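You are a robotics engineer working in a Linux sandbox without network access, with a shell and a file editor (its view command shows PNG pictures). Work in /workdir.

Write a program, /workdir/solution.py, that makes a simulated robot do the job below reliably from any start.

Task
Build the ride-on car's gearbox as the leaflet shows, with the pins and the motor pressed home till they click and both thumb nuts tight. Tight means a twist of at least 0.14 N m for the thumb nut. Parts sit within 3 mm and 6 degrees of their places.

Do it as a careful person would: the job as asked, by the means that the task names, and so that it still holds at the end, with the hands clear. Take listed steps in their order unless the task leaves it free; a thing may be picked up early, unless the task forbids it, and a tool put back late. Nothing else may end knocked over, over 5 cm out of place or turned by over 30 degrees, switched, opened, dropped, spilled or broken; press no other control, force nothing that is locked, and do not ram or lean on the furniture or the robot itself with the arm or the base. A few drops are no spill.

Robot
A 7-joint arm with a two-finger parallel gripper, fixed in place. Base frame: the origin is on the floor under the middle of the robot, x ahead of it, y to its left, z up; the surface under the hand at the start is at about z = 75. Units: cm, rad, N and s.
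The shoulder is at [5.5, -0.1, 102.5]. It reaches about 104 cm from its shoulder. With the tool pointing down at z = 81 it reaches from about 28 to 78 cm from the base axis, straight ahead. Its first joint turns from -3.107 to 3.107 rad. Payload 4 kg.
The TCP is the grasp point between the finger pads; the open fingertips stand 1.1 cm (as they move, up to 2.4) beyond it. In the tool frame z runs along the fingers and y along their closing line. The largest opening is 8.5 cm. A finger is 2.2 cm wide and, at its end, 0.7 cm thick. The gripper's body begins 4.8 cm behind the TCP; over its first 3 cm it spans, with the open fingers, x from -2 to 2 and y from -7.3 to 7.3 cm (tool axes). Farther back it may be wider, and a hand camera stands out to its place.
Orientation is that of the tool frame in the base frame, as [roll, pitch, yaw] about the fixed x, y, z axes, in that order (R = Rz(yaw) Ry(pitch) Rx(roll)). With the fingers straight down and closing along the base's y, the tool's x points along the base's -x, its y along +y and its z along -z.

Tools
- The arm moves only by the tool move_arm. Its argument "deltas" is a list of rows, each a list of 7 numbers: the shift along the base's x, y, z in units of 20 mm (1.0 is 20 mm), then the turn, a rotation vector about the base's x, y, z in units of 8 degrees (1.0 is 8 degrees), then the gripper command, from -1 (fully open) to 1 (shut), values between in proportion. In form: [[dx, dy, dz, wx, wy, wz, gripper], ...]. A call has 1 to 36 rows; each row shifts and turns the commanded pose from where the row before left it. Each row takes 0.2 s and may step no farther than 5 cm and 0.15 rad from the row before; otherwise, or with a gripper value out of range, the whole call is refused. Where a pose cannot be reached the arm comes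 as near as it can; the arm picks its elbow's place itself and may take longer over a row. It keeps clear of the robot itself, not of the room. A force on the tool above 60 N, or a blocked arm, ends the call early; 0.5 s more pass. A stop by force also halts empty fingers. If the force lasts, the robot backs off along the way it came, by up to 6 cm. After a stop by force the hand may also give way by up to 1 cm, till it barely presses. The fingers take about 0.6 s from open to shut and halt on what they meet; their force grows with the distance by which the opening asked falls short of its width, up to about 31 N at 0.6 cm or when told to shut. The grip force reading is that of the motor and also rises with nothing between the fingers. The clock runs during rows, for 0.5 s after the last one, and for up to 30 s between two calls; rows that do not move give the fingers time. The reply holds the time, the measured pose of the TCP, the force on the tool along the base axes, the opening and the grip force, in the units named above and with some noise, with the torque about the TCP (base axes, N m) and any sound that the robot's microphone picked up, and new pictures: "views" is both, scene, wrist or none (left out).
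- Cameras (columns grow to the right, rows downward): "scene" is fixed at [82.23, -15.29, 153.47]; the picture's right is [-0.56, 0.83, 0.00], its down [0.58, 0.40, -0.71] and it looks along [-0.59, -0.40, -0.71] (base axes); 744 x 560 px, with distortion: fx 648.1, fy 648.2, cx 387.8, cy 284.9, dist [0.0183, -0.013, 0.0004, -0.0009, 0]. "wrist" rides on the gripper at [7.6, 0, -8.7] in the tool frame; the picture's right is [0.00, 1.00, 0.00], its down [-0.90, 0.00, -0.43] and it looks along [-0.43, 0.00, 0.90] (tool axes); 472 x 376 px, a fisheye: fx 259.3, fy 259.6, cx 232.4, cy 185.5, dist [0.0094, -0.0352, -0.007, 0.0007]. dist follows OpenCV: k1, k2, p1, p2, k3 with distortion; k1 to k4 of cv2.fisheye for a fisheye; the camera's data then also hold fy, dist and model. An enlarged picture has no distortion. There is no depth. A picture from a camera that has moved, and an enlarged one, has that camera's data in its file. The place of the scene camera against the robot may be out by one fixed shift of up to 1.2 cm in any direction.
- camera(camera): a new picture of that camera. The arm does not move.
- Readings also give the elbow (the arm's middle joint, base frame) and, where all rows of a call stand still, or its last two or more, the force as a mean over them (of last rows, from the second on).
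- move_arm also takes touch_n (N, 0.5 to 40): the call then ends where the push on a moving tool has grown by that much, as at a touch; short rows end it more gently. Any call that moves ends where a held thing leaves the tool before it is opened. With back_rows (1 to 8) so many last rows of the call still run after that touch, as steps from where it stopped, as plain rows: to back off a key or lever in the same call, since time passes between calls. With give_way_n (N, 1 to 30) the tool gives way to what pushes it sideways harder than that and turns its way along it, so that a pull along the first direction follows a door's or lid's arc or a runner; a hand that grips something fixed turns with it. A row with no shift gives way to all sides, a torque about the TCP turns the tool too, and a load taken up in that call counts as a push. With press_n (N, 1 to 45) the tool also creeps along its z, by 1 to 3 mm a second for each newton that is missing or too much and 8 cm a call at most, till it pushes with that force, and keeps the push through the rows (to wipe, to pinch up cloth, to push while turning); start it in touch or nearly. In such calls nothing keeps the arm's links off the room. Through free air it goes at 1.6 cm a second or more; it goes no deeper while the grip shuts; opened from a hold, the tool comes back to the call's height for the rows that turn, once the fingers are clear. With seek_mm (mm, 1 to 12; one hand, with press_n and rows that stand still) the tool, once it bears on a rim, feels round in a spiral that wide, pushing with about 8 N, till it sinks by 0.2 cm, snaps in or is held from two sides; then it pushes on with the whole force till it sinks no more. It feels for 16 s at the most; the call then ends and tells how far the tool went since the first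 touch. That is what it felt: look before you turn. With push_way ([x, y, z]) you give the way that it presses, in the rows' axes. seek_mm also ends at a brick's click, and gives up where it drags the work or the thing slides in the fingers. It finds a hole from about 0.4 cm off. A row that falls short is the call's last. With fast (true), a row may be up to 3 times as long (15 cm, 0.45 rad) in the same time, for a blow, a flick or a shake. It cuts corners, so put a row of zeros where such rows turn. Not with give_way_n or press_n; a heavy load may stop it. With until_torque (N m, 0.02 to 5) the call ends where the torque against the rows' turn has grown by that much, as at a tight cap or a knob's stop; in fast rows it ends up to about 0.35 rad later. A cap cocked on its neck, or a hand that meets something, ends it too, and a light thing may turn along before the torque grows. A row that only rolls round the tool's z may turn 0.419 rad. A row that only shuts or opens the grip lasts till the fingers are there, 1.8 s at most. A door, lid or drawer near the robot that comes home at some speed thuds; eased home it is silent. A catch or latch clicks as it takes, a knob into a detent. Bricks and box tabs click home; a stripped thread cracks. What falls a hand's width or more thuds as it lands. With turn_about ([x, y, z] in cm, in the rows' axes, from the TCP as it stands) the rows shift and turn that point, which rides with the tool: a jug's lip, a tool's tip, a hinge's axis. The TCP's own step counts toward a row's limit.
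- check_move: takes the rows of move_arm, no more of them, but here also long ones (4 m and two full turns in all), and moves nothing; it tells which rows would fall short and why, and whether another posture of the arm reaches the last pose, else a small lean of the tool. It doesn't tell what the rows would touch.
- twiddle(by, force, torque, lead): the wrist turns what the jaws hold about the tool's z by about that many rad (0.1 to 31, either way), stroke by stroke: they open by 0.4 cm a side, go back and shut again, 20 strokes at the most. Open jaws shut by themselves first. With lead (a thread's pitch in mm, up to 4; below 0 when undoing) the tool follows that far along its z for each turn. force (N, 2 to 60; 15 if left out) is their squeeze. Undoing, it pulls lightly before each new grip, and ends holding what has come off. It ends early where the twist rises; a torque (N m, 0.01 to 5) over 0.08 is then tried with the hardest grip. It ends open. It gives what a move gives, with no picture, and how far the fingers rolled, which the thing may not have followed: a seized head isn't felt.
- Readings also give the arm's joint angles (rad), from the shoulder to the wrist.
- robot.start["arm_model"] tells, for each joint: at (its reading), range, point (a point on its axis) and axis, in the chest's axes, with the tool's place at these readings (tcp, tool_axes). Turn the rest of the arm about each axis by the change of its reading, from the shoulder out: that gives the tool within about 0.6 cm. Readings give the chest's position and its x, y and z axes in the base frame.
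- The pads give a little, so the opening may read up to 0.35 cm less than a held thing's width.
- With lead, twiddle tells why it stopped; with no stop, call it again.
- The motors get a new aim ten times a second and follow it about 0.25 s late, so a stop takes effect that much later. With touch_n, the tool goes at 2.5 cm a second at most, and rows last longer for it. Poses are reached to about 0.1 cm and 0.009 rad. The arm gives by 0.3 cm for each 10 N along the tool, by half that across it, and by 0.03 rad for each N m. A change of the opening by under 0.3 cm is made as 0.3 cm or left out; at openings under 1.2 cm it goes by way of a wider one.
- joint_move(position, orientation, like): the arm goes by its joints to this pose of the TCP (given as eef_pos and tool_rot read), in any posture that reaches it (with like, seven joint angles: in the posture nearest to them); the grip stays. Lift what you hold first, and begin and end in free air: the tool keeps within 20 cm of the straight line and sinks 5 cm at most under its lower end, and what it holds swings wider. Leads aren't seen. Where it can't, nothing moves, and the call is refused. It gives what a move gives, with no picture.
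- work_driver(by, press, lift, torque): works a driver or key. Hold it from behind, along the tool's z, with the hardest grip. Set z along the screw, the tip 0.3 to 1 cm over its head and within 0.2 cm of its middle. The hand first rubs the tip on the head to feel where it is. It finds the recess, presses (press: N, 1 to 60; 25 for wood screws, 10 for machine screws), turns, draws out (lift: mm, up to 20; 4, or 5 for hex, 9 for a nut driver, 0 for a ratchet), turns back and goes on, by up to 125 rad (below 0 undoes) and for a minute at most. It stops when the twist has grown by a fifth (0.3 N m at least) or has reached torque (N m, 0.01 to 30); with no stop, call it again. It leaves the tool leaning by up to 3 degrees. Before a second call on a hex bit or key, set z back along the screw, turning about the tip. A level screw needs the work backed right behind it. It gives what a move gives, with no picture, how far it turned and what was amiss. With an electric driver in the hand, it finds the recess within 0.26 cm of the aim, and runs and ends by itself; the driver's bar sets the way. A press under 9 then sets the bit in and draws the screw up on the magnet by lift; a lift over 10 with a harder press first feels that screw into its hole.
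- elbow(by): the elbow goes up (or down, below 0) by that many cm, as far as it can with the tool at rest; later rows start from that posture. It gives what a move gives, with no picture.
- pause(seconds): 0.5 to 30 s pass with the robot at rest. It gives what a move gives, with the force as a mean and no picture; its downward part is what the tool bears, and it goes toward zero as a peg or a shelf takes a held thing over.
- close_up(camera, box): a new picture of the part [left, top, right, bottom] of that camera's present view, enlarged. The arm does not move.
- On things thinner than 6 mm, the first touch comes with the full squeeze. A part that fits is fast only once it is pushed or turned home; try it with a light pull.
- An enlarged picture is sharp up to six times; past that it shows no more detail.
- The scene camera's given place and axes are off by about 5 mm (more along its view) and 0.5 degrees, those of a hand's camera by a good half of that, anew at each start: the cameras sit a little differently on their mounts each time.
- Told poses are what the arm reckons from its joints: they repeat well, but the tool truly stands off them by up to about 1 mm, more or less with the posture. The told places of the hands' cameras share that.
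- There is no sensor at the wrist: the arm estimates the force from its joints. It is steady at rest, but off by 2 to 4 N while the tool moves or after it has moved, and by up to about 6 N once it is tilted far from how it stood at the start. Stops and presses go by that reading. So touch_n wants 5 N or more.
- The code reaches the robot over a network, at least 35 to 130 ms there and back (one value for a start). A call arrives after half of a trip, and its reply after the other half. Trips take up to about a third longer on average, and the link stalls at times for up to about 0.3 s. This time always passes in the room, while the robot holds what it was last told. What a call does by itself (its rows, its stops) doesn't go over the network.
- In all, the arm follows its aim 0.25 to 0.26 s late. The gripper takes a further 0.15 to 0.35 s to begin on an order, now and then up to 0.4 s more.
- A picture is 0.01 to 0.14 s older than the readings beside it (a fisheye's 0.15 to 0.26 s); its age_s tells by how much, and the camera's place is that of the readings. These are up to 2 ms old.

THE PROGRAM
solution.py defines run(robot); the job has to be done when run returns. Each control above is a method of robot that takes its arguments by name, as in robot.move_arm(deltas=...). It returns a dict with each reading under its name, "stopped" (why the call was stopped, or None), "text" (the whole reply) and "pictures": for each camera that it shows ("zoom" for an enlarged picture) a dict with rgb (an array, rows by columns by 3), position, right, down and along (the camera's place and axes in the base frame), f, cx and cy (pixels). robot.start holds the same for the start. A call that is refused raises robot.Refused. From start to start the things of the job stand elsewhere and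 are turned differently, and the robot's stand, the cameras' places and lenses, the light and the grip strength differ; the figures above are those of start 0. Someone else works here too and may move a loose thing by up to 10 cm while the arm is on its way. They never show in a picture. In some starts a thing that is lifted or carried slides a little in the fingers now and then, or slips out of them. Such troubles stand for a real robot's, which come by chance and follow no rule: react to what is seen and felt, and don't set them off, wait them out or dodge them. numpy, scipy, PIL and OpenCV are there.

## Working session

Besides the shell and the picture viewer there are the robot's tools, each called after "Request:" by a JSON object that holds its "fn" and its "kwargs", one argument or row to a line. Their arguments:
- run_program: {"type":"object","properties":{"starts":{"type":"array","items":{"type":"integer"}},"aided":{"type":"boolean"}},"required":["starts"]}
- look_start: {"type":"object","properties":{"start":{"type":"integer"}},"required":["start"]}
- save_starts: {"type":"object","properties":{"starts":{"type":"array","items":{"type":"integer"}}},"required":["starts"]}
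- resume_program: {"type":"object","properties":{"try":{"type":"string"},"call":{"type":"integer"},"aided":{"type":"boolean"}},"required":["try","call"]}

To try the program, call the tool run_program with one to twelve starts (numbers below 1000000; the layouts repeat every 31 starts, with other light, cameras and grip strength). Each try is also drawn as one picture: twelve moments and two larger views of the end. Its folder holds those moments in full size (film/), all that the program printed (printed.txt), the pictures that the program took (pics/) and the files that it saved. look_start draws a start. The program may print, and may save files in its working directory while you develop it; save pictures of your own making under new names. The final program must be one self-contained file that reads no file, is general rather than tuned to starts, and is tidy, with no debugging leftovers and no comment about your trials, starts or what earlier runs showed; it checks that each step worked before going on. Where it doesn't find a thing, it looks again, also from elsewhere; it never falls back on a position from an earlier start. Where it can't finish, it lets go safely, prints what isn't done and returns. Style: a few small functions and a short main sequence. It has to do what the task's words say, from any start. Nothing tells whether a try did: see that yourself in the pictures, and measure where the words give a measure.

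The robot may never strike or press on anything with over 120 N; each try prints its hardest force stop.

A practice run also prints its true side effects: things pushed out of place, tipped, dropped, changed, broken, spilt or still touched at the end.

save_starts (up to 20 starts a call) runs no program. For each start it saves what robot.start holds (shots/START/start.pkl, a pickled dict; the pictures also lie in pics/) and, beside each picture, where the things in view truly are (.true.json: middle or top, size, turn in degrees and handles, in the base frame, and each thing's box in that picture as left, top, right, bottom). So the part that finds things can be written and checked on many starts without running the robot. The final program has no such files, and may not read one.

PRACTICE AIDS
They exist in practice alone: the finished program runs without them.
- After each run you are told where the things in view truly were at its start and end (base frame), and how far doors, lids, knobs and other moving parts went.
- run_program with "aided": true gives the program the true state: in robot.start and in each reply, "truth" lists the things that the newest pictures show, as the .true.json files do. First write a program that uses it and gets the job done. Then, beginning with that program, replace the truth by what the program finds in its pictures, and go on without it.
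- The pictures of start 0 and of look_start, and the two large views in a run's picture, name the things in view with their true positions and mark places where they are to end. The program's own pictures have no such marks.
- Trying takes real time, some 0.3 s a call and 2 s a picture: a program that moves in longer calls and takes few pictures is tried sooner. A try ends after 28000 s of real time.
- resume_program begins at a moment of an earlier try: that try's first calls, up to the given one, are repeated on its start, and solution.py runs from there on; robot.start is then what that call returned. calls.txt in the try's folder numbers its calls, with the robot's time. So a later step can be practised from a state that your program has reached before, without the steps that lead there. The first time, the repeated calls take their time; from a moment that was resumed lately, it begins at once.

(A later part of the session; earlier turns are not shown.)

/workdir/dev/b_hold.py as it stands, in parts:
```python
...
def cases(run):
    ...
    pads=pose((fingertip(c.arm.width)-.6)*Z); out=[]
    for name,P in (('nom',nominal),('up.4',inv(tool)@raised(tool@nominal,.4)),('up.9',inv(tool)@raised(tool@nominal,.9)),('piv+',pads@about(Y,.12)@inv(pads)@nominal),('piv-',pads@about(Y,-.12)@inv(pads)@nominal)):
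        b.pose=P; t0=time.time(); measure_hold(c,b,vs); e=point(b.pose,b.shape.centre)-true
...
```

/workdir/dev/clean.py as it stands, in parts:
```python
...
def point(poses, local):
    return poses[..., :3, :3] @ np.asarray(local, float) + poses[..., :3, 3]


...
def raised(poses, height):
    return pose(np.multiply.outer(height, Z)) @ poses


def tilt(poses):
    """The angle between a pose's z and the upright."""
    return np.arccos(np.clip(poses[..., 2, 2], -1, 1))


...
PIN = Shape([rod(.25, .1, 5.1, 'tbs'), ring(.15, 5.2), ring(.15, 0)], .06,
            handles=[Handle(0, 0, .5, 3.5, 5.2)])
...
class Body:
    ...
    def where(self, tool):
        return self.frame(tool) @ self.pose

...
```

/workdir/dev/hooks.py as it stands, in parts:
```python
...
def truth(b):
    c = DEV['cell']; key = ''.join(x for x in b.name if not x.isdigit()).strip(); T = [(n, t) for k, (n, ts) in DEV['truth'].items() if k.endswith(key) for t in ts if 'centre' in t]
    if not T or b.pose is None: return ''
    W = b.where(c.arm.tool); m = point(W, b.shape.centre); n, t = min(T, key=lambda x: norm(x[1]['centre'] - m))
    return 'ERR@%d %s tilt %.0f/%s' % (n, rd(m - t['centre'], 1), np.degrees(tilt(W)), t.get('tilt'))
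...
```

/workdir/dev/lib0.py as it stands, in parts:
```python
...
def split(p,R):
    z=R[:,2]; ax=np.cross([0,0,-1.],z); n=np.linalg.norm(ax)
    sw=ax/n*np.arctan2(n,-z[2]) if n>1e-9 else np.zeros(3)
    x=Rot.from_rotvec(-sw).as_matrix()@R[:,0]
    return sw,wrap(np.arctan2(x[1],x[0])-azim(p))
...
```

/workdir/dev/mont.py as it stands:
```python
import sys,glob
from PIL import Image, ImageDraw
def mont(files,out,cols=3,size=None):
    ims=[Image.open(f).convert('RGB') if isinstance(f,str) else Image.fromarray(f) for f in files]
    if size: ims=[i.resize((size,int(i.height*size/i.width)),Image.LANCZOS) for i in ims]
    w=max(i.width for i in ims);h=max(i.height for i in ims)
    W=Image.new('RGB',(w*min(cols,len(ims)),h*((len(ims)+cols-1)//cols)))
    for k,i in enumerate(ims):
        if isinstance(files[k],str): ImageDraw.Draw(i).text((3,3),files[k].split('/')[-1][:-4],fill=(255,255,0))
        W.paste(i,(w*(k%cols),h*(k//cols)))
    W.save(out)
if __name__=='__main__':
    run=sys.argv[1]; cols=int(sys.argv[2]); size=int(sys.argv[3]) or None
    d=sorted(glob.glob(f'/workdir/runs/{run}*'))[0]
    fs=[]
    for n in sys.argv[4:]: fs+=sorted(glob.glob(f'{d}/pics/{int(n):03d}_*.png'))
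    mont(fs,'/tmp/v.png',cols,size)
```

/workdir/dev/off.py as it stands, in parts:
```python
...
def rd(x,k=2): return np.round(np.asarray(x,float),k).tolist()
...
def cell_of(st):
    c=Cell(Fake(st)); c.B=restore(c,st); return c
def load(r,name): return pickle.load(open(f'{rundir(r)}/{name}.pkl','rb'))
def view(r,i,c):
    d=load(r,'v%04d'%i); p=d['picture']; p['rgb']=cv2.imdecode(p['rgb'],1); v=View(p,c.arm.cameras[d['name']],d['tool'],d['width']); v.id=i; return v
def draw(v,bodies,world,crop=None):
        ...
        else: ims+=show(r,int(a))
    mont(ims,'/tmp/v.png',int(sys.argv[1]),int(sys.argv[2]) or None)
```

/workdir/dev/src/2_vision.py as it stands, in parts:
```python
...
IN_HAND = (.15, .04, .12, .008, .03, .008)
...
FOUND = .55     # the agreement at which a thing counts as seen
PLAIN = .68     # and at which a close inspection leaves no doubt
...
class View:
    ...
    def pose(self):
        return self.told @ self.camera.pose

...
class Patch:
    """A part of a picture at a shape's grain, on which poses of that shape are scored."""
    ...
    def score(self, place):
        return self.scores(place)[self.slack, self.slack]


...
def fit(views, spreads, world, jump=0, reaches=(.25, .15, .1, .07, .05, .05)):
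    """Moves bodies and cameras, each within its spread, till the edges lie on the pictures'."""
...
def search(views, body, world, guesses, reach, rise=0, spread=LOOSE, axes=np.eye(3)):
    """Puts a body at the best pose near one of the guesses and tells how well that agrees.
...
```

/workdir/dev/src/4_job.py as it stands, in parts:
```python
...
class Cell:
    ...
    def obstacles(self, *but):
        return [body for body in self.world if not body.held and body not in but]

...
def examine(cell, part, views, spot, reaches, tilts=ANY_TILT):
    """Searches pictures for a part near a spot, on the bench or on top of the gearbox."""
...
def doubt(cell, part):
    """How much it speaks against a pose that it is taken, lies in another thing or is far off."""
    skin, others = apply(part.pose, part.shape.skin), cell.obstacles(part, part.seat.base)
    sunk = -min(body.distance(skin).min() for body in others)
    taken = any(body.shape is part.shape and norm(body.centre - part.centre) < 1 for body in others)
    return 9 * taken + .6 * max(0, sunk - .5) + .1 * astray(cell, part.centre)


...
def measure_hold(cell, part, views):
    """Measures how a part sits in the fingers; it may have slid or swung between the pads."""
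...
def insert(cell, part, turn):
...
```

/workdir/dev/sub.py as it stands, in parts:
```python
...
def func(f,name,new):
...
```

```bash
cd /workdir; python3 - <<'E'
import sys; sys.path.insert(0,'/workdir/dev'); from sub import *
func(J,'measure_hold','''def measure_hold(cell, part, views):
    """Measures how a part sits in the fingers; it may have slid between the pads."""
    tool, others = cell.arm.tool, cell.obstacles()
    fit(views, {part: np.multiply(IN_HAND, (.01, 1, .01, 1, .01, 1))}, cell.world, reaches=(.15, .1))
    slides = np.arange(-.7, 1.5, .07)
    places = raised(part.where(tool), -slides)
    patches = [Patch(view, part.shape, point(places[15], part.shape.centre), 1, others) for view in views]
    scores = [np.mean([patch.score(place) for patch in patches]) for place in places]
    part.pose = inv(tool) @ places[np.argmax(scores - .4 * np.minimum(abs(slides), .3))]
    fit(views, {part: IN_HAND}, cell.world, reaches=(.15, .1, .07, .05, .05))
''')
E
cd dev; sed -i "s/('piv+',pads@about(Y,.12)@inv(pads)@nominal),('piv-',pads@about(Y,-.12)@inv(pads)@nominal)/('piv+',pads@about(Y,.05)@inv(pads)@nominal),('piv-',pads@about(Y,-.05)@inv(pads)@nominal)/" b_hold.py; time python3 b_hold.py pin v | sed 's/, /,/g' > /tmp/o.txt; grep -E 'start(3|6|8|15) |^\(' /tmp/o.txt
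```

```text
start3 pin 1 [42] moved [0.0,-0.0] nom [-0.0,0.0] up.4 [-0.0,-0.0] up.9 [0.0,-0.0] piv+ [0.2,-0.4] piv- [-0.1,0.3]
start3 pin 1 [44,45] moved [-0.0,-0.0] nom [0.0,0.1] up.4 [0.1,0.1] up.9 [0.0,0.1] piv+ [0.1,-0.2] piv- [0.0,1.2]
start3 pin 1 [146] moved [0.1,-0.2] nom [-0.1,0.1] up.4 [-0.0,0.0] up.9 [0.3,-1.1] piv+ [0.1,0.2] piv- [-0.3,-0.0]
start3 pin 1 [148,149] moved [0.1,-0.3] nom [-0.1,0.1] up.4 [-0.1,0.1] up.9 [-0.1,0.1] piv+ [0.1,0.2] piv- [-0.3,0.4]
start6 pin 1 [42] moved [-0.0,-0.1] nom [-0.0,0.1] up.4 [0.0,0.0] up.9 [0.0,0.0] piv+ [0.3,-0.4] piv- [-0.2,0.4]
start6 pin 1 [44,45] moved [-0.0,-0.0] nom [-0.2,0.0] up.4 [-0.1,-0.2] up.9 [-0.1,-0.5] piv+ [0.2,-0.4] piv- [-0.2,0.0]
start6 pin 1 [83] moved [-0.1,0.5] nom [0.3,-0.6] up.4 [0.3,-0.7] up.9 [0.1,-0.1] piv+ [0.3,-0.5] piv- [-0.1,0.1]
start6 pin 1 [86] moved [-0.6,0.4] nom [0.6,-0.4] up.4 [0.7,-0.7] up.9 [1.0,-1.2] piv+ [0.8,-0.4] piv- [0.4,-0.5]
start6 pin 1 [118] moved [-0.1,0.4] nom [-0.0,-0.5] up.4 [0.2,-0.8] up.9 [0.1,-0.6] piv+ [0.3,-0.5] piv- [-0.2,-0.1]
start6 pin 1 [120] moved [-0.5,0.3] nom [0.4,-0.4] up.4 [0.7,-0.7] up.9 [0.9,-1.1] piv+ [0.1,0.5] piv- [0.2,-0.4]
start6 pin 1 [151] moved [-0.0,0.7] nom [0.1,-0.6] up.4 [0.0,-0.6] up.9 [-0.0,-0.5] piv+ [0.3,-0.5] piv- [-0.3,-0.0]
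start6 pin 1 [154] moved [-0.4,0.5] nom [0.2,-0.1] up.4 [0.6,-0.9] up.9 [0.8,-1.4] piv+ [0.6,-0.5] piv- [0.1,-0.6]
start8 pin 1 [44] moved [0.1,-0.0] nom [-0.1,0.0] up.4 [-0.0,-0.0] up.9 [-0.0,-0.0] piv+ [0.2,-0.5] piv- [-0.2,0.2]
start8 pin 1 [46,47] moved [0.0,-0.0] nom [-0.0,0.0] up.4 [-0.0,0.0] up.9 [-0.0,0.0] piv+ [0.2,0.1] piv- [-0.0,0.5]
start8 pin 1 [84] moved [-0.0,-0.5] nom [0.1,-0.2] up.4 [0.1,-0.2] up.9 [0.2,-0.3] piv+ [0.2,-0.1] piv- [-0.2,0.6]
start8 pin 1 [86,87] moved [0.0,-0.4] nom [-0.2,0.6] up.4 [-0.2,0.6] up.9 [-0.2,0.6] piv+ [-0.1,0.8] piv- [-0.2,0.6]
start8 pin 1 [119] moved [-0.1,-0.7] nom [-0.0,0.0] up.4 [-0.0,0.0] up.9 [0.1,-0.2] piv+ [0.2,-0.0] piv- [-0.1,0.7]
start8 pin 1 [121,122] moved [-0.1,-0.7] nom [-0.0,0.9] up.4 [-0.0,1.0] up.9 [-0.0,1.0] piv+ [0.0,1.1] piv- [-0.1,0.6]
start8 pin 2 [286] moved [-0.0,0.0] nom [0.0,-0.1] up.4 [0.1,-0.1] up.9 [0.0,-0.1] piv+ [0.1,-0.0] piv- [-0.1,-0.2]
start8 pin 2 [288,289] moved [0.0,-0.0] nom [-0.1,0.1] up.4 [-0.1,0.1] up.9 [-0.1,0.1] piv+ [0.2,0.0] piv- [-0.2,-0.0]
start15 pin 1 [41] moved [-0.0,-0.0] nom [0.0,-0.1] up.4 [0.2,-0.4] up.9 [0.0,-0.0] piv+ [0.3,-0.5] piv- [-0.0,0.0]
start15 pin 1 [43,44] moved [-0.0,-0.1] nom [0.0,0.1] up.4 [0.0,0.1] up.9 [0.0,0.1] piv+ [0.0,0.1] piv- [0.0,1.0]
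start15 pin 1 [80] moved [0.1,-0.7] nom [-0.1,0.1] up.4 [-0.1,0.1] up.9 [-0.1,0.1] piv+ [-0.0,0.0] piv- [-0.4,0.7]
start15 pin 1 [82,83] moved [-0.0,-0.7] nom [0.0,0.7] up.4 [0.0,0.7] up.9 [0.0,0.7] piv+ [0.2,1.0] piv- [-0.3,1.8]
start15 pin 1 [222] moved [-0.2,-0.2] nom [0.3,0.2] up.4 [0.3,0.1] up.9 [0.3,0.2] piv+ [0.3,0.1] piv- [0.0,-0.3]
start15 pin 1 [224,225] moved [-0.2,-0.1] nom [0.2,0.1] up.4 [0.1,-0.4] up.9 [0.2,0.6] piv+ [0.4,0.1] piv- [0.0,0.5]
('nom',1) 34 med 0.09  >.25: 7  >.5: 5
('nom',2) 28 med 0.09  >.25: 4  >.5: 4
('piv+',1) 34 med 0.35  >.25: 21  >.5: 12
('piv+',2) 28 med 0.21  >.25: 12  >.5: 5
('piv-',1) 34 med 0.29  >.25: 21  >.5: 8
('piv-',2) 28 med 0.24  >.25: 13  >.5: 10
('up.4',1) 34 med 0.13  >.25: 9  >.5: 7
('up.4',2) 28 med 0.09  >.25: 6  >.5: 3
('up.9',1) 34 med 0.12  >.25: 9  >.5: 5
('up.9',2) 28 med 0.09  >.25: 5  >.5: 4
real	1m10.891s
user	1m10.615s
sys	0m0.221s
```

```bash
cd /workdir; cd dev; cat > /tmp/t.py <<'E'
import sys; sys.path.insert(0,'/workdir/dev')
from b_hold import *
want={('019_start6',83),('019_start6',151),('019_start8',86),('019_start8',121),('019_start15',82),('019_start6',44),('019_start15',41)}
ims=[]
for r,f,k,nominal,cand in cases('019'):
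    if (r,f['views'][0]) not in want: continue
    c=cell_of(f['before']); b=c.B[k]; vs=[view(r,i,c) for i in f['views']]; tool=c.arm.tool
    m=point(tool@nominal,b.shape.centre); t=min(cand,key=lambda t:norm(t[1]-m)); true=point(inv(tool),t[1])
    b.pose=pose((true-point(nominal,b.shape.centre))*[1,0,1])@nominal
    for v in vs:
        im=draw(v,[b],c.world,crop=3.2); cv2.putText(im,f'{r[4:]} {v.id}',(5,20),0,.6,(255,255,0),2); ims.append(im)
mont(ims,'/tmp/v.png',4,400)
E
python3 /tmp/t.py
```

```text
(no output)
```

View /tmp/v.png

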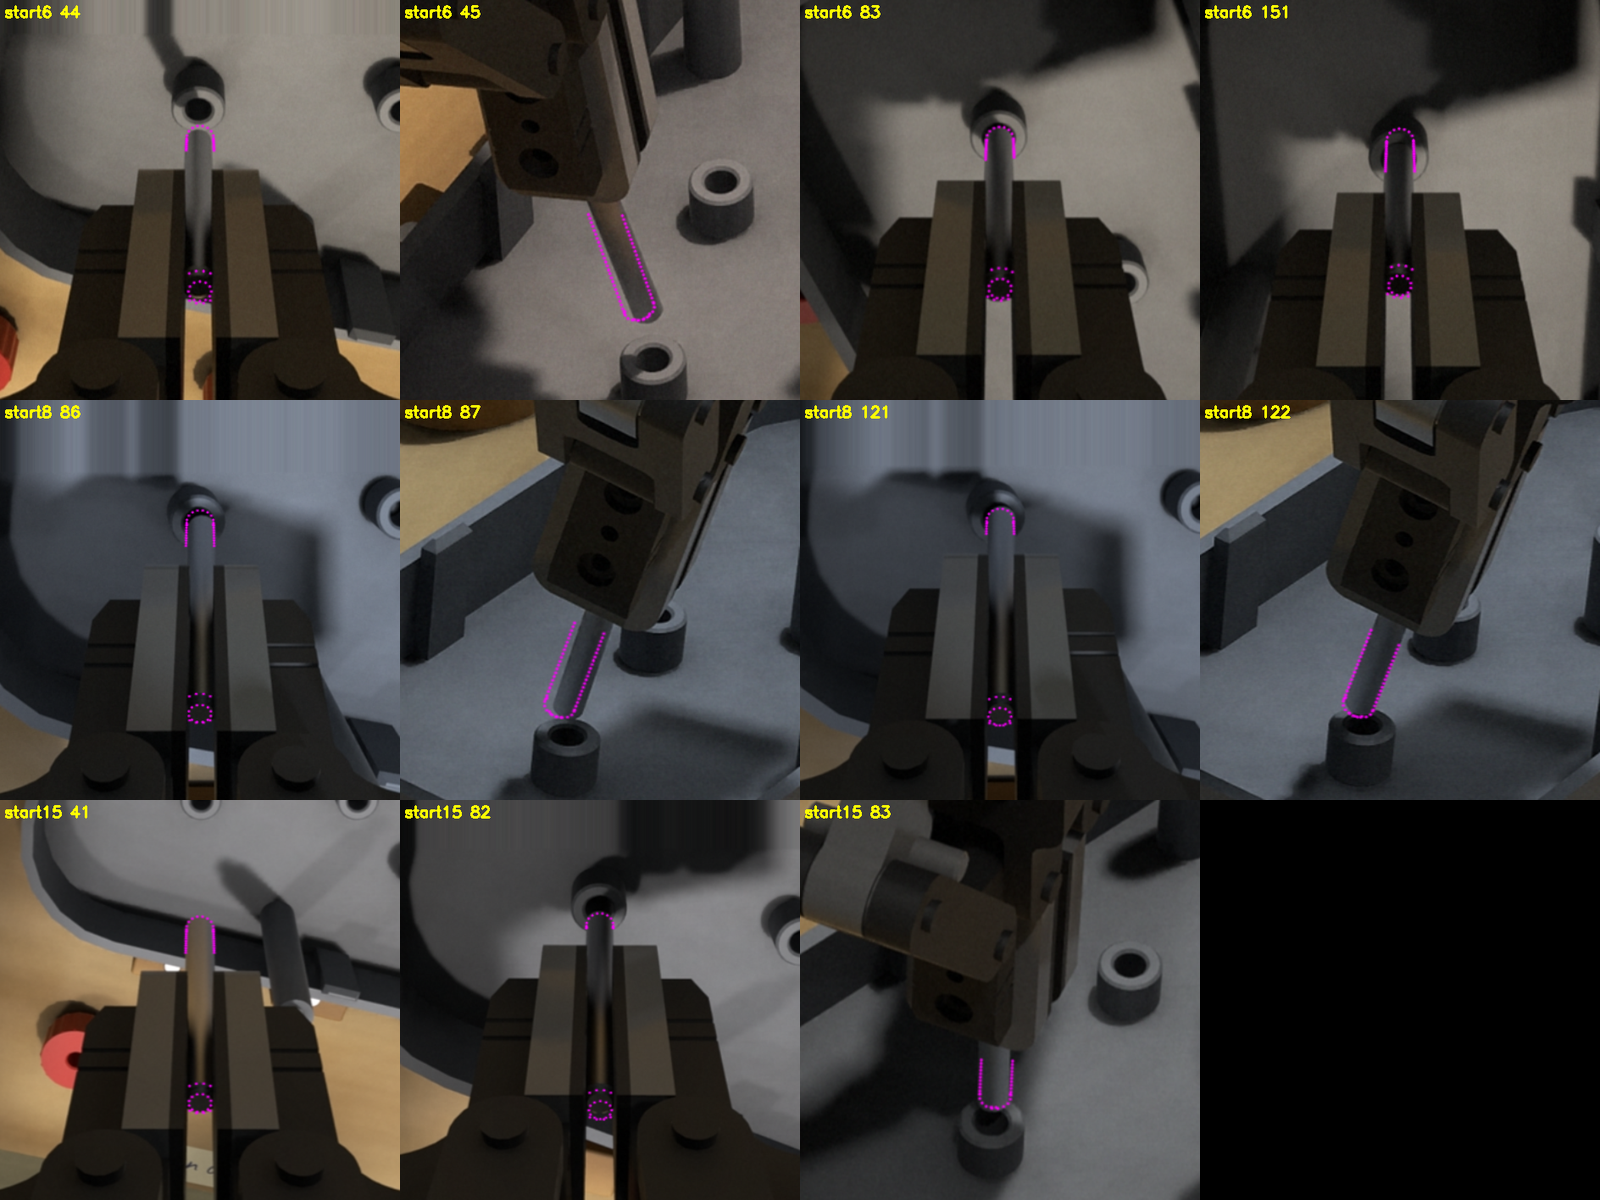

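```bash
cd /workdir/dev; cat > b_find.py <<'E'
"bench: close searches of runs (inspect + tiles) against truth.  b_find.py RUN [regex on 'run name tag'] [-v]"
from off import *
import ast,re,collections
from multiprocessing import Pool
def cases(run):
  for d in sorted(glob.glob(f'/workdir/runs/{run}_start*'),key=lambda d:int(d.split('start')[1])):
    r=os.path.basename(d); T={}; seen=collections.Counter()
    for l in open(d+'/truth.txt'):
        n,x=l.split(' ',1); T[int(n)]=ast.literal_eval(x)
    for fn in sorted(glob.glob(d+'/f*.pkl'),key=lambda f:int(os.path.basename(f)[1:-4])):
        f=pickle.load(open(fn,'rb'))
        if f['kind']!='search' or f['body'] in('case','leaflet') or f['before']['bodies'][f['body']][1]: continue
        tile=f['reach']==6.5
        if not(tile or len(f['views'])==3): continue
        k=f['body']; key=''.join(x for x in k if not x.isdigit()).strip(); c=cell_of(f['before']); b=c.B[k]
        spot=point(f['guesses'],b.shape.centre).mean(0)
        cand=[t for i in f['views'] for t in T.get(i,[]) if t[0].endswith(key) and t[1]]
        cand=[t for t in cand if not any(o is not b and o.shape is b.shape and o.pose is not None and norm(o.centre-t[1])<1 for o in c.parts)]
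        t=min(cand,key=lambda t:norm((t[1]-spot)[:2])) if cand else None
        dist=abs((t[1]-spot)[:2]).max() if t else 99
        if dist<f['reach']+.3: tag='pos'
        elif dist>f['reach']+2*b.shape.radius: tag='neg'; t=None
        else: continue
        kind=(key,tag,tile,None if t is None else tuple(np.round(t[1],0))); seen[kind]+=1
        if seen[kind]>(1 if t else 6): continue
        yield r,os.path.basename(fn)[:-4],k,tag,tile,spot,t
def one(a):
    r,fn,k,tag,tile,spot,t=a; f=load(r,fn); c=cell_of(f['before']); b=c.B[k]; vs=[view(r,i,c) for i in f['views']]; t0=time.time()
    s=examine(c,b,vs,spot,[6.5,2] if tile else [2]); d=doubt(c,b)
    e=(norm(b.centre-t[1]),abs((np.degrees(tilt(b.pose))-t[2]+90)%180-90) if b.shape is PIN else abs(np.degrees(tilt(b.pose))-t[2])) if t else (0,0)
    if '-p' in sys.argv: pickle.dump([draw(v,[b],c.world) for v in vs],open(f'/tmp/bf_{r[9:]}_{fn}.pkl','wb'))
    return r,fn,k,tag,tile,t,s,d,e,time.time()-t0,rd(point(inv(c.case.pose),b.centre),1),np.degrees(tilt(b.pose))
if __name__=='__main__':
    cf=f'/tmp/bf_cases_{sys.argv[1]}.pkl'
    if not os.path.exists(cf): pickle.dump(list(cases(sys.argv[1])),open(cf,'wb'))
    C=[a for a in pickle.load(open(cf,'rb')) if re.search(sys.argv[2],f"{a[0][4:]} {a[1]} {a[2]} {a[3]} t{a[6][2] if a[6] else ''}")]
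    R=Pool(2).map(one,C,1); S=collections.defaultdict(list)
    for r,fn,k,tag,tile,t,s,d,e,dt,loc,tl in R:
        bad=tag=='pos' and (e[0]>.3 or e[1]>5 or s-d<PLAIN) or tag=='neg' and s-d>FOUND
        if bad or '-v' in sys.argv: print('BAD' if bad else 'ok ',r[4:],fn,k,tag,'tile'*tile,'t%s'%t[2] if t else '','s%.2f d%.2f e%.2f %.0fdeg'%(s,d,*e),loc,'t%.0f'%tl)
        S[k.split()[0] if 'gear' not in k else 'gear',tag].append((s-d,bad,dt))
    for k,v in sorted(S.items()): v=np.array(v); print(k,len(v),'bad',int(v[:,1].sum()),'score min %.2f med %.2f max %.2f'%(v[:,0].min(),np.median(v[:,0]),v[:,0].max()),'%.1fs'%v[:,2].mean())
E
export OMP_NUM_THREADS=1 OPENBLAS_NUM_THREADS=1; time python3 b_find.py 019 'pin|motor' | sed 's/, /,/g'
```

```text
BAD start0 f057 pin 3 pos  t90 s0.89 d0.12 e0.22 48deg [-11.3,-4.3,0.3] t42
BAD start2 f038 pin 1 pos  t3 s0.64 d0.00 e0.57 8deg [-4.9,1.2,3.4] t11
BAD start2 f039 pin 1 pos tile t3 s1.07 d0.00 e2.72 21deg [-6.2,3.5,3.2] t24
BAD start2 f041 pin 1 neg   s0.75 d0.04 e0.00 0deg [0.7,-4.3,1.1] t51
BAD start2 f043 pin 1 neg   s0.77 d0.00 e0.00 0deg [-1.8,-4.1,0.9] t87
BAD start2 f052 pin 1 neg   s0.77 d0.00 e0.00 0deg [-2.3,-4.1,0.9] t88
BAD start3 f097 pin 1 pos  t90 s1.27 d0.00 e0.55 2deg [-3.8,1.6,0.4] t92
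BAD start5 f085 pin 3 pos  t90 s0.92 d0.00 e1.91 38deg [3.5,-1.5,2.3] t52
BAD start6 f042 pin 1 pos  t1 s0.94 d0.00 e0.60 0deg [-4.6,0.1,4.3] t1
BAD start6 f055 pin 1 pos  t0 s1.06 d0.00 e0.55 0deg [-5.1,1.6,4.5] t0
BAD start6 f238 pin 1 pos tile t2 s0.92 d0.00 e7.34 10deg [-2.4,-2.7,9.0] t12
BAD start6 f244 pin 1 neg tile  s1.30 d0.00 e0.00 0deg [-6.9,-11.3,1.1] t77
BAD start6 f246 pin 1 neg   s1.07 d0.00 e0.00 0deg [-5.5,-11.5,0.6] t71
BAD start6 f249 pin 1 neg   s1.17 d0.08 e0.00 0deg [-4.9,-10.4,0.3] t74
BAD start6 f251 pin 1 neg   s1.17 d0.08 e0.00 0deg [-5.0,-10.5,0.4] t70
BAD start6 f254 pin 1 neg   s1.19 d0.00 e0.00 0deg [-5.0,-10.5,0.5] t71
BAD start8 f040 pin 1 pos  t8 s1.28 d0.00 e0.47 1deg [-4.8,-0.2,3.5] t9
BAD start8 f053 pin 1 pos  t26 s1.28 d0.00 e0.71 0deg [-4.6,1.4,4.1] t26
BAD start9 f053 pin 2 pos  t90 s0.99 d0.00 e1.61 39deg [2.3,1.1,2.0] t51
BAD start9 f063 pin 2 pos tile t90 s1.04 d0.08 e0.40 71deg [2.1,1.5,0.7] t19
BAD start11 f064 pin 2 pos  t90 s1.23 d0.00 e0.60 14deg [0.5,0.9,0.9] t76
BAD start11 f069 pin 2 pos tile t90 s1.11 d0.00 e5.91 22deg [2.6,-4.1,1.2] t68
BAD start11 f074 pin 2 neg tile  s0.97 d0.00 e0.00 0deg [-2.2,-14.0,0.6] t49
BAD start11 f076 pin 2 neg   s0.67 d0.02 e0.00 0deg [-3.2,-14.2,-0.2] t49
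BAD start11 f077 pin 2 neg tile  s1.01 d0.00 e0.00 0deg [-1.9,10.0,2.3] t11
BAD start11 f079 pin 2 neg   s1.19 d0.00 e0.00 0deg [-1.5,18.1,-0.8] t89
BAD start11 f081 pin 2 neg   s1.19 d0.00 e0.00 0deg [-1.6,18.1,-0.7] t89
BAD start11 f083 pin 2 neg   s1.17 d0.00 e0.00 0deg [-1.5,18.1,-0.7] t89
BAD start11 f085 pin 2 neg   s1.22 d0.00 e0.00 0deg [-1.5,18.1,-0.8] t89
BAD start13 f216 motor pos  t5 s1.01 d0.00 e0.76 8deg [6.7,0.4,8.6] t13
BAD start15 f040 pin 1 pos  t9 s1.08 d0.00 e0.73 2deg [-4.6,-0.2,3.3] t11
BAD start15 f078 pin 1 pos  t7 s0.72 d0.00 e1.03 4deg [-4.6,1.1,5.0] t11
BAD start19 f058 motor neg tile  s0.59 d0.00 e0.00 0deg [7.8,7.4,8.0] t24
BAD start19 f068 motor pos tile t38 s0.61 d0.50 e7.61 26deg [8.5,10.0,3.6] t12
('motor','neg') 12 bad 1 score min 0.07 med 0.30 max 0.59 4.7s
('motor','pos') 13 bad 2 score min 0.11 med 1.56 max 1.72 4.2s
('pin','neg') 16 bad 15 score min 0.48 med 1.08 max 1.30 3.6s
('pin','pos') 41 bad 16 score min 0.64 med 1.01 max 1.28 3.8s
real	2m46.253s
user	5m24.315s
sys	0m1.510s
```

```bash
cd /workdir; wc -l dev/src/*.py dev/hooks.py; cat dev/src/1_models.py
```

```text
  298 dev/src/1_models.py
  290 dev/src/2_vision.py
  206 dev/src/3_arm.py
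  622 dev/src/4_job.py
  120 dev/hooks.py
 1536 total
"""Builds the ride-on car's gearbox: four pins, four gears, cover, two thumb nuts, motor.

Each thing is modelled as a few rounded prisms. That one model gives the edges to match in
the pictures, tells what hides what, and keeps the hand clear of it.
Units are cm, rad and N. Poses are 4x4 matrices, in the base frame unless said otherwise.
"""
from collections import namedtuple
from functools import lru_cache

import cv2
import numpy as np
from numpy.lib.stride_tricks import sliding_window_view
from numpy.linalg import inv, norm
from scipy.spatial.transform import Rotation


class Setback(Exception):
    """A step did not work out."""


# ---------------------------------------------------------------- poses

X, Y, Z = np.eye(3)


def pose(position=(0, 0, 0), turn=(0, 0, 0)):
    """Poses from positions and rotation vectors."""
    position, turn = np.broadcast_arrays(np.asarray(position, float), np.asarray(turn, float))
    poses = np.tile(np.eye(4), position.shape[:-1] + (1, 1))
    rotations = Rotation.from_rotvec(turn.reshape(-1, 3).copy()).as_matrix()
    poses[..., :3, :3] = rotations.reshape(position.shape + (3,))
    poses[..., :3, 3] = position
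    return poses


def about(axis, angles):
    return pose(turn=np.multiply.outer(angles, axis))


def apply(poses, points):
    return points @ np.swapaxes(poses[..., :3, :3], -1, -2) + poses[..., None, :3, 3]


def point(poses, local):
    return poses[..., :3, :3] @ np.asarray(local, float) + poses[..., :3, 3]


def difference(start, end):
    """The shift and the rotation vector that lead from one pose to another."""
    turn = Rotation.from_matrix(end[:3, :3] @ start[:3, :3].T).as_rotvec()
    return np.r_[end[:3, 3] - start[:3, 3], turn]


def nudged(start, step):
    """The pose shifted by step[:3] and turned about its own origin by step[3:]."""
    end = pose(turn=step[3:]) @ start
    end[:3, 3] = start[:3, 3] + step[:3]
    return end


def raised(poses, height):
    return pose(np.multiply.outer(height, Z)) @ poses


def tilt(poses):
    """The angle between a pose's z and the upright."""
    return np.arccos(np.clip(poses[..., 2, 2], -1, 1))


def swing(start, end):
    """The rotation vector of the shortest turn between two unit vectors."""
    axis = np.cross(start, end)
    sine = norm(axis, axis=-1, keepdims=True)
    return axis / (sine + 1e-12) * np.arctan2(sine, np.sum(start * end, -1, keepdims=True))


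def grid(*axes):
    return np.stack(np.meshgrid(*axes, indexing='ij'), -1).reshape(-1, len(axes))


def circle(count):
    return np.arange(count) * 2 * np.pi / count


DOWN = about(X, np.pi)


# ---------------------------------------------------------------- shapes

# A rectangle grown by a radius, standing from low to high. Its edges name the lines that
# show in pictures: top, bottom, sides, inner top. Painted ones have the shape's colour.
Prism = namedtuple('Prism', 'x y half_x half_y radius low high wall edges painted')
# Where the pads may close on a part, and from which headings round its axis.
Handle = namedtuple('Handle', 'x y width low high headings cost', defaults=(circle(24), 0))
# Log red/green, log blue/green and log brightness, less those of the board's wood.
Colour = namedtuple('Colour', 'mean spread')


def rod(radius, low, high, edges='', at=(0, 0), wall=999, painted=True):
    return Prism(*at, 0, 0, radius, low, high, wall, edges, painted)


def block(half_x, half_y, low, high, edges='', at=(0, 0), radius=0, wall=999, painted=True):
    return Prism(*at, half_x - radius, half_y - radius, radius, low, high, wall, edges, painted)


def ring(radius, height, at=(0, 0)):
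    return rod(radius, height, height, 't', at)


def outline(prism, height, spacing, inset=0):
    """Points round a prism at some height, each followed by its tangent."""
    radius, half = prism.radius - inset, np.array([prism.half_x, prism.half_y])
    count = 4 * max(3, round(np.pi / 2 * radius / spacing)) if radius else 0
    normals = np.exp(2j * np.pi * (np.arange(count) + .5) / max(count, 1))[:, None].view(float)
    pieces = [np.c_[np.sign(normals) * half + radius * normals, normals[:, ::-1] * [-1, 1]]]
    for along in np.eye(2)[half > 0]:
        steps = np.linspace(-1, 1, int(2 * half @ along / spacing) + 2)[:, None] * half * along
        for side in (-1, 1):
            pieces.append(np.c_[steps + side * (half + radius) * along[::-1], 0 * steps + along])
    flat = np.concatenate(pieces)
    return np.insert(flat + [prism.x, prism.y, 0, 0], [2, 4], [height, 0], axis=1)


def flanks(prism, eye, spacing):
    """Points and tangents of the two upright lines that bound a prism as seen from the eye."""
    centre, half = np.array([prism.x, prism.y]), np.array([prism.half_x, prism.half_y])
    heights = np.arange(prism.low + spacing / 2, prism.high, spacing)[:, None]
    lines = []
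    for side in (-1, 1):
        corner = centre
        for _ in range(2):
            way = eye[:2] - corner
            angle = np.arctan2(way[1], way[0]) + side * np.arccos(min(1, prism.radius / norm(way)))
            normal = np.array([np.cos(angle), np.sin(angle)])
            corner = centre + np.sign(normal) * half
        lines.append(np.r_[corner + prism.radius * normal, 0, Z] + heights * np.r_[Z, 0, 0, 0])
    return np.concatenate(lines)


class Shape:
    """The model of a thing. Grain is the size of the cells in which it is searched for."""

    def __init__(self, prisms, grain=.3, colour=None, handles=(), symmetric=True):
        self.prisms, self.grain, self.colour = prisms, grain, colour
        self.handles, self.symmetric = handles, symmetric
        solids = [p for p in prisms if p.high > p.low]
        self.table = np.array([p[:8] for p in solids]).T
        self.rims = np.concatenate([np.zeros((0, 6))] + [
            outline(p, height, 1.5 * grain, inset) for p in prisms for key, height, inset in
            (('t', p.high, 0), ('b', p.low, 0), ('i', p.high, p.wall)) if key in p.edges])
        self.hulls = [(p.painted, self._skin(p, p.high - p.low)) for p in solids]
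        self.hull = np.concatenate([hull for _, hull in self.hulls])
        self.skin = np.concatenate([self._skin(p, self._spacing(p)) for p in solids])
        self.centre = (self.hull.min(0) + self.hull.max(0)) / 2
        self.radius = norm(self.hull - self.centre, axis=1).max()

    @staticmethod
    def _spacing(prism):
        return max(.6, (min(prism.half_x, prism.half_y) + prism.radius) * .6)

    def _skin(self, prism, rise):
        heights = np.linspace(prism.low, prism.high, round((prism.high - prism.low) / rise + .49) + 1)
        return np.concatenate([outline(prism, z, self._spacing(prism))[:, :3] for z in heights])

    def edges(self, eye):
        """Points and tangents of the lines to be expected from the eye, hidden ones too."""
        sides = [flanks(p, eye, 1.5 * self.grain) for p in self.prisms if 's' in p.edges]
        return np.concatenate([self.rims] + sides)

    def _section(self, x, y):
        """Signed distances from the prisms' outlines, for x and y taken from their middles."""
        half_x, half_y, radius = self.table[2:5]
        x, y = abs(x) - half_x, abs(y) - half_y
        return np.hypot(np.maximum(x, 0), np.maximum(y, 0)) + np.minimum(np.maximum(x, y), 0) - radius

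    def distance(self, points):
        """The signed distance of points from the shape."""
        x, y, z = np.moveaxis(points, -1, 0)[..., None]
        low, high, wall = self.table[5:]
        across = self._section(x - self.table[0], y - self.table[1])
        across, along = np.maximum(across, -across - wall), np.maximum(low - z, z - high)
        outside = np.hypot(np.maximum(across, 0), np.maximum(along, 0))
        return (outside + np.minimum(np.maximum(across, along), 0)).min(-1)

    def hides(self, points, eye, skin=.015):
        """Which of the points the shape hides from the eye."""
        length = norm(eye - points, axis=1)[:, None]
        dx, dy, dz = ((eye - points) / length + 1e-9).T[..., None]
        x, y, z = points.T[..., None]
        middle_x, middle_y, half_x, half_y, _, low, high, wall = self.table
        x, y = x - middle_x, y - middle_y
        levels = np.array([low + skin - z, high - skin - z]) / dz
        enter, leave = np.maximum(levels.min(0), 0), np.minimum(levels.max(0), length - 3)
        nearest = [((i * half_x - x) * dx + (j * half_y - y) * dy) / (dx * dx + dy * dy)
                   for i, j in ((0, 0), (1, 1), (1, -1), (-1, 1), (-1, -1))]
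        steps = np.clip([enter, leave, *nearest], enter, leave)
        gaps = self._section(x + steps * dx, y + steps * dy)
        return ((enter < leave) & (gaps.min(0) < -skin) & (gaps.max(0) > skin - wall)).any(1)


def fingertip(opening):
    """How far the fingertips stand beyond the TCP."""
    return np.sqrt(5.712 ** 2 - (opening / 2 - .49) ** 2) - 3.27


@lru_cache(maxsize=None)
def hand_shape(opening):
    tip, half = fingertip(opening), opening / 2
    fingers = [prism for side in (-1, 1) for prism in (
        block(1.1, .35, tip - 3.75, tip, at=(0, side * (half + .35))),
        block(.8, .3, tip - 3.75, tip - .6, at=(0, side * (half + 1))),
        block(1.6, 1.4, -3, tip - 3.75, at=(0, side * (half + 1.4))))]
    return Shape(fingers + [
        block(2, min(half + 4.6, 7.3), -4.8, -3, wall=3.6), block(2, 7, -7.8, -4.8),
        rod(3.8, -17, -7.8), block(1.5, 1.5, -11.5, -8.5, at=(8.2, 0)),
        block(1.4, 2.5, -12.5, -8, at=(-5.1, 0)), block(3.6, 4.5, -17, -14, at=(3.6, 0)),
        rod(4.7, -37, -17)])


def gear_shape(teeth, pinion, wheel, hub, top, colour):
    """A gear of module 1 mm: its pinion below, the wheel, and the hub on top."""
    pitch, (low, high) = teeth / 20, wheel
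    prisms = [rod(pitch + .08, low, high, 'tb'), ring(pitch - .42, high), ring(max(.4 * pitch, .81), high),
              rod(hub, high, top, 'tbs'), ring(.27, top), ring(.27, 0)]
    prisms += [rod(pinion / 20 + .08, 0, low, 'bs')] if pinion else []
    handles = [Handle(0, 0, 2 * hub, high, top), Handle(0, 0, 2 * pitch + .2, low, high, cost=3)]
    return Shape(prisms, .03 * pitch + .03, colour, handles)


# The board, the case and the leaflet have their z = 0 on the board, and x toward the motor.
BOARD_Z, BOARD_THICKNESS = 76.4, 1.4
BOSSES = [(-4.7, 0, 1.2), (-.74, 1.061, 1.2), (1.8, -.717, 2.15), (4.337, .466, 3.08)]
STUDS = [(-1.6, -3.1), (2.4, 3.1)]
RACK = [(x, -6.2) for x in (-16.1, -19.5, -22.9, -26.3)]
MOTOR_AXIS = (6.701, .05)
WOOD = (.17, -.36, 4.8)

# The board comes with the table under it and a strip behind it that is left to other things.
BOARD = Shape([block(33, 14, -BOARD_THICKNESS, 0, 't'), block(90, 60, -30, -BOARD_THICKNESS),
               block(24, 10, -BOARD_THICKNESS, 2.2, at=(-28, 33))])
FITTINGS = Shape(
    [block(6.2, 1.15, 0, 1.35, 't', (-21.2, -6.2)), rod(1.9, 0, 2.8, 'ts', (8.8, 10))]
    + [rod(.25, 0, 1.5, at=(x, y)) for x in (16.3, 26.3) for y in (-7, 7)]
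    + [block(1.05, .55, 0, 1, at=(x, y)) for x in (-4.2, 0, 4.2) for y in (-5, 5)]
    + [block(.55, 1.05, 0, 1, at=(x, 0)) for x in (-9.57, 9.57)])
LEAFLET = Shape([block(21, 15.1, -8, 0, 't', (0, 15.1))], grain=.4)
CASE = Shape(
    [block(9, 4.4, 0, 2.13, 'tbi', radius=3.06, wall=.31), block(8.8, 4.2, 0, .3, radius=2.9)]
    + [prism for x, y, top in BOSSES for prism in (
        rod(.51, .3, top - .14, 'ts', (x, y)), ring(.262, top - .14, (x, y)))]
    + [prism for at in STUDS for prism in (
        rod(.465, .3, 5.55, 'ts', at), rod(.24, 5.55, 7.02, 's', at), ring(.155, 7.1, at))],
    .12, Colour((-.2, .39, -.3), (.09, .12, 1)), symmetric=False)
COVER = Shape(
    [block(9, 4.4, 0, 3.62, 'tbs', radius=3.06), block(2.5, .55, 3.62, 4.85, 'tbs', (-.5, 0)),
     rod(1.69, 3.62, 4.62, 'tbsi', MOTOR_AXIS, wall=.254), ring(.71, 3.77, MOTOR_AXIS),
     rod(1.5, 3.62, 3.96, 'tb', (-5.5, 0))] + [ring(.28, 3.62, at) for at in STUDS],
    .15, Colour((-.12, .19, .2), (.06, .07, .8)),
    [Handle(-.5, 0, 1.2, 3.62, 4.85, circle(2)), Handle(-.5, 0, 5, 3.62, 4.85, circle(2) + np.pi / 2, 1.5),
     Handle(*MOTOR_AXIS, 3.38, 3.62, 4.62, cost=3)], symmetric=False)
PIN = Shape([rod(.25, .1, 5.1, 'tbs'), ring(.15, 5.2), ring(.15, 0)], .06,
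            handles=[Handle(0, 0, .5, 3.5, 5.2)])
NUT = Shape([rod(1.08, .3, 1.3, 'tbs'), rod(.7, 0, .3, 'bs'), ring(.28, 1.3), ring(.28, 0)], .05,
            Colour((.8, .18, -.5), (.3, .2, 1.2)), [Handle(0, 0, 2.16, .3, 1.3)])
MOTOR = Shape(
    [rod(.55, 0, .8, 'tbs', painted=False), rod(.12, .8, 1.6, painted=False),
     rod(.55, 1.6, 1.9, painted=False), rod(1.385, 1.9, 5.85, 'tbs', painted=False),
     rod(1.385, 5.85, 6.35, 'ts'), rod(.41, 6.35, 6.7, 't', painted=False)],
    .09, Colour((-.2, .42, -1.2), (.14, .2, .6)), [Handle(0, 0, 2.77, 3.6, 6.3)])
GEARS = {
    'output gear': gear_shape(68, 0, (0, .8), 1.05, 2.0, Colour((-.15, .29, .5), (.07, .09, .6))),
    'blue gear': gear_shape(50, 14, (.9, 1.7), .65, 2.6, Colour((-.6, .8, -.2), (.2, .25, 1.2))),
    'orange gear': gear_shape(44, 12, (.9, 1.7), .65, 2.6, Colour((.4, -.44, -.1), (.12, .22, 1.2))),
    'green gear': gear_shape(38, 12, (.9, 1.7), .65, 2.4, Colour((-.8, -.2, -.3), (.25, .25, 1.2)))}


class Body:
    """A thing in the room. Its pose is None till it is found, and in the tool frame while held."""

    def __init__(self, name, shape, seat=None, place=None):
        self.name, self.shape, self.seat, self.pose = name, shape, seat, place
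        self.held = False

    def frame(self, tool):
        return tool if self.held else np.eye(4)

    def where(self, tool):
        return self.frame(tool) @ self.pose

    @property
    def centre(self):
        return point(self.pose, self.shape.centre)

    def distance(self, points):
        return self.shape.distance(apply(inv(self.pose), points))
```

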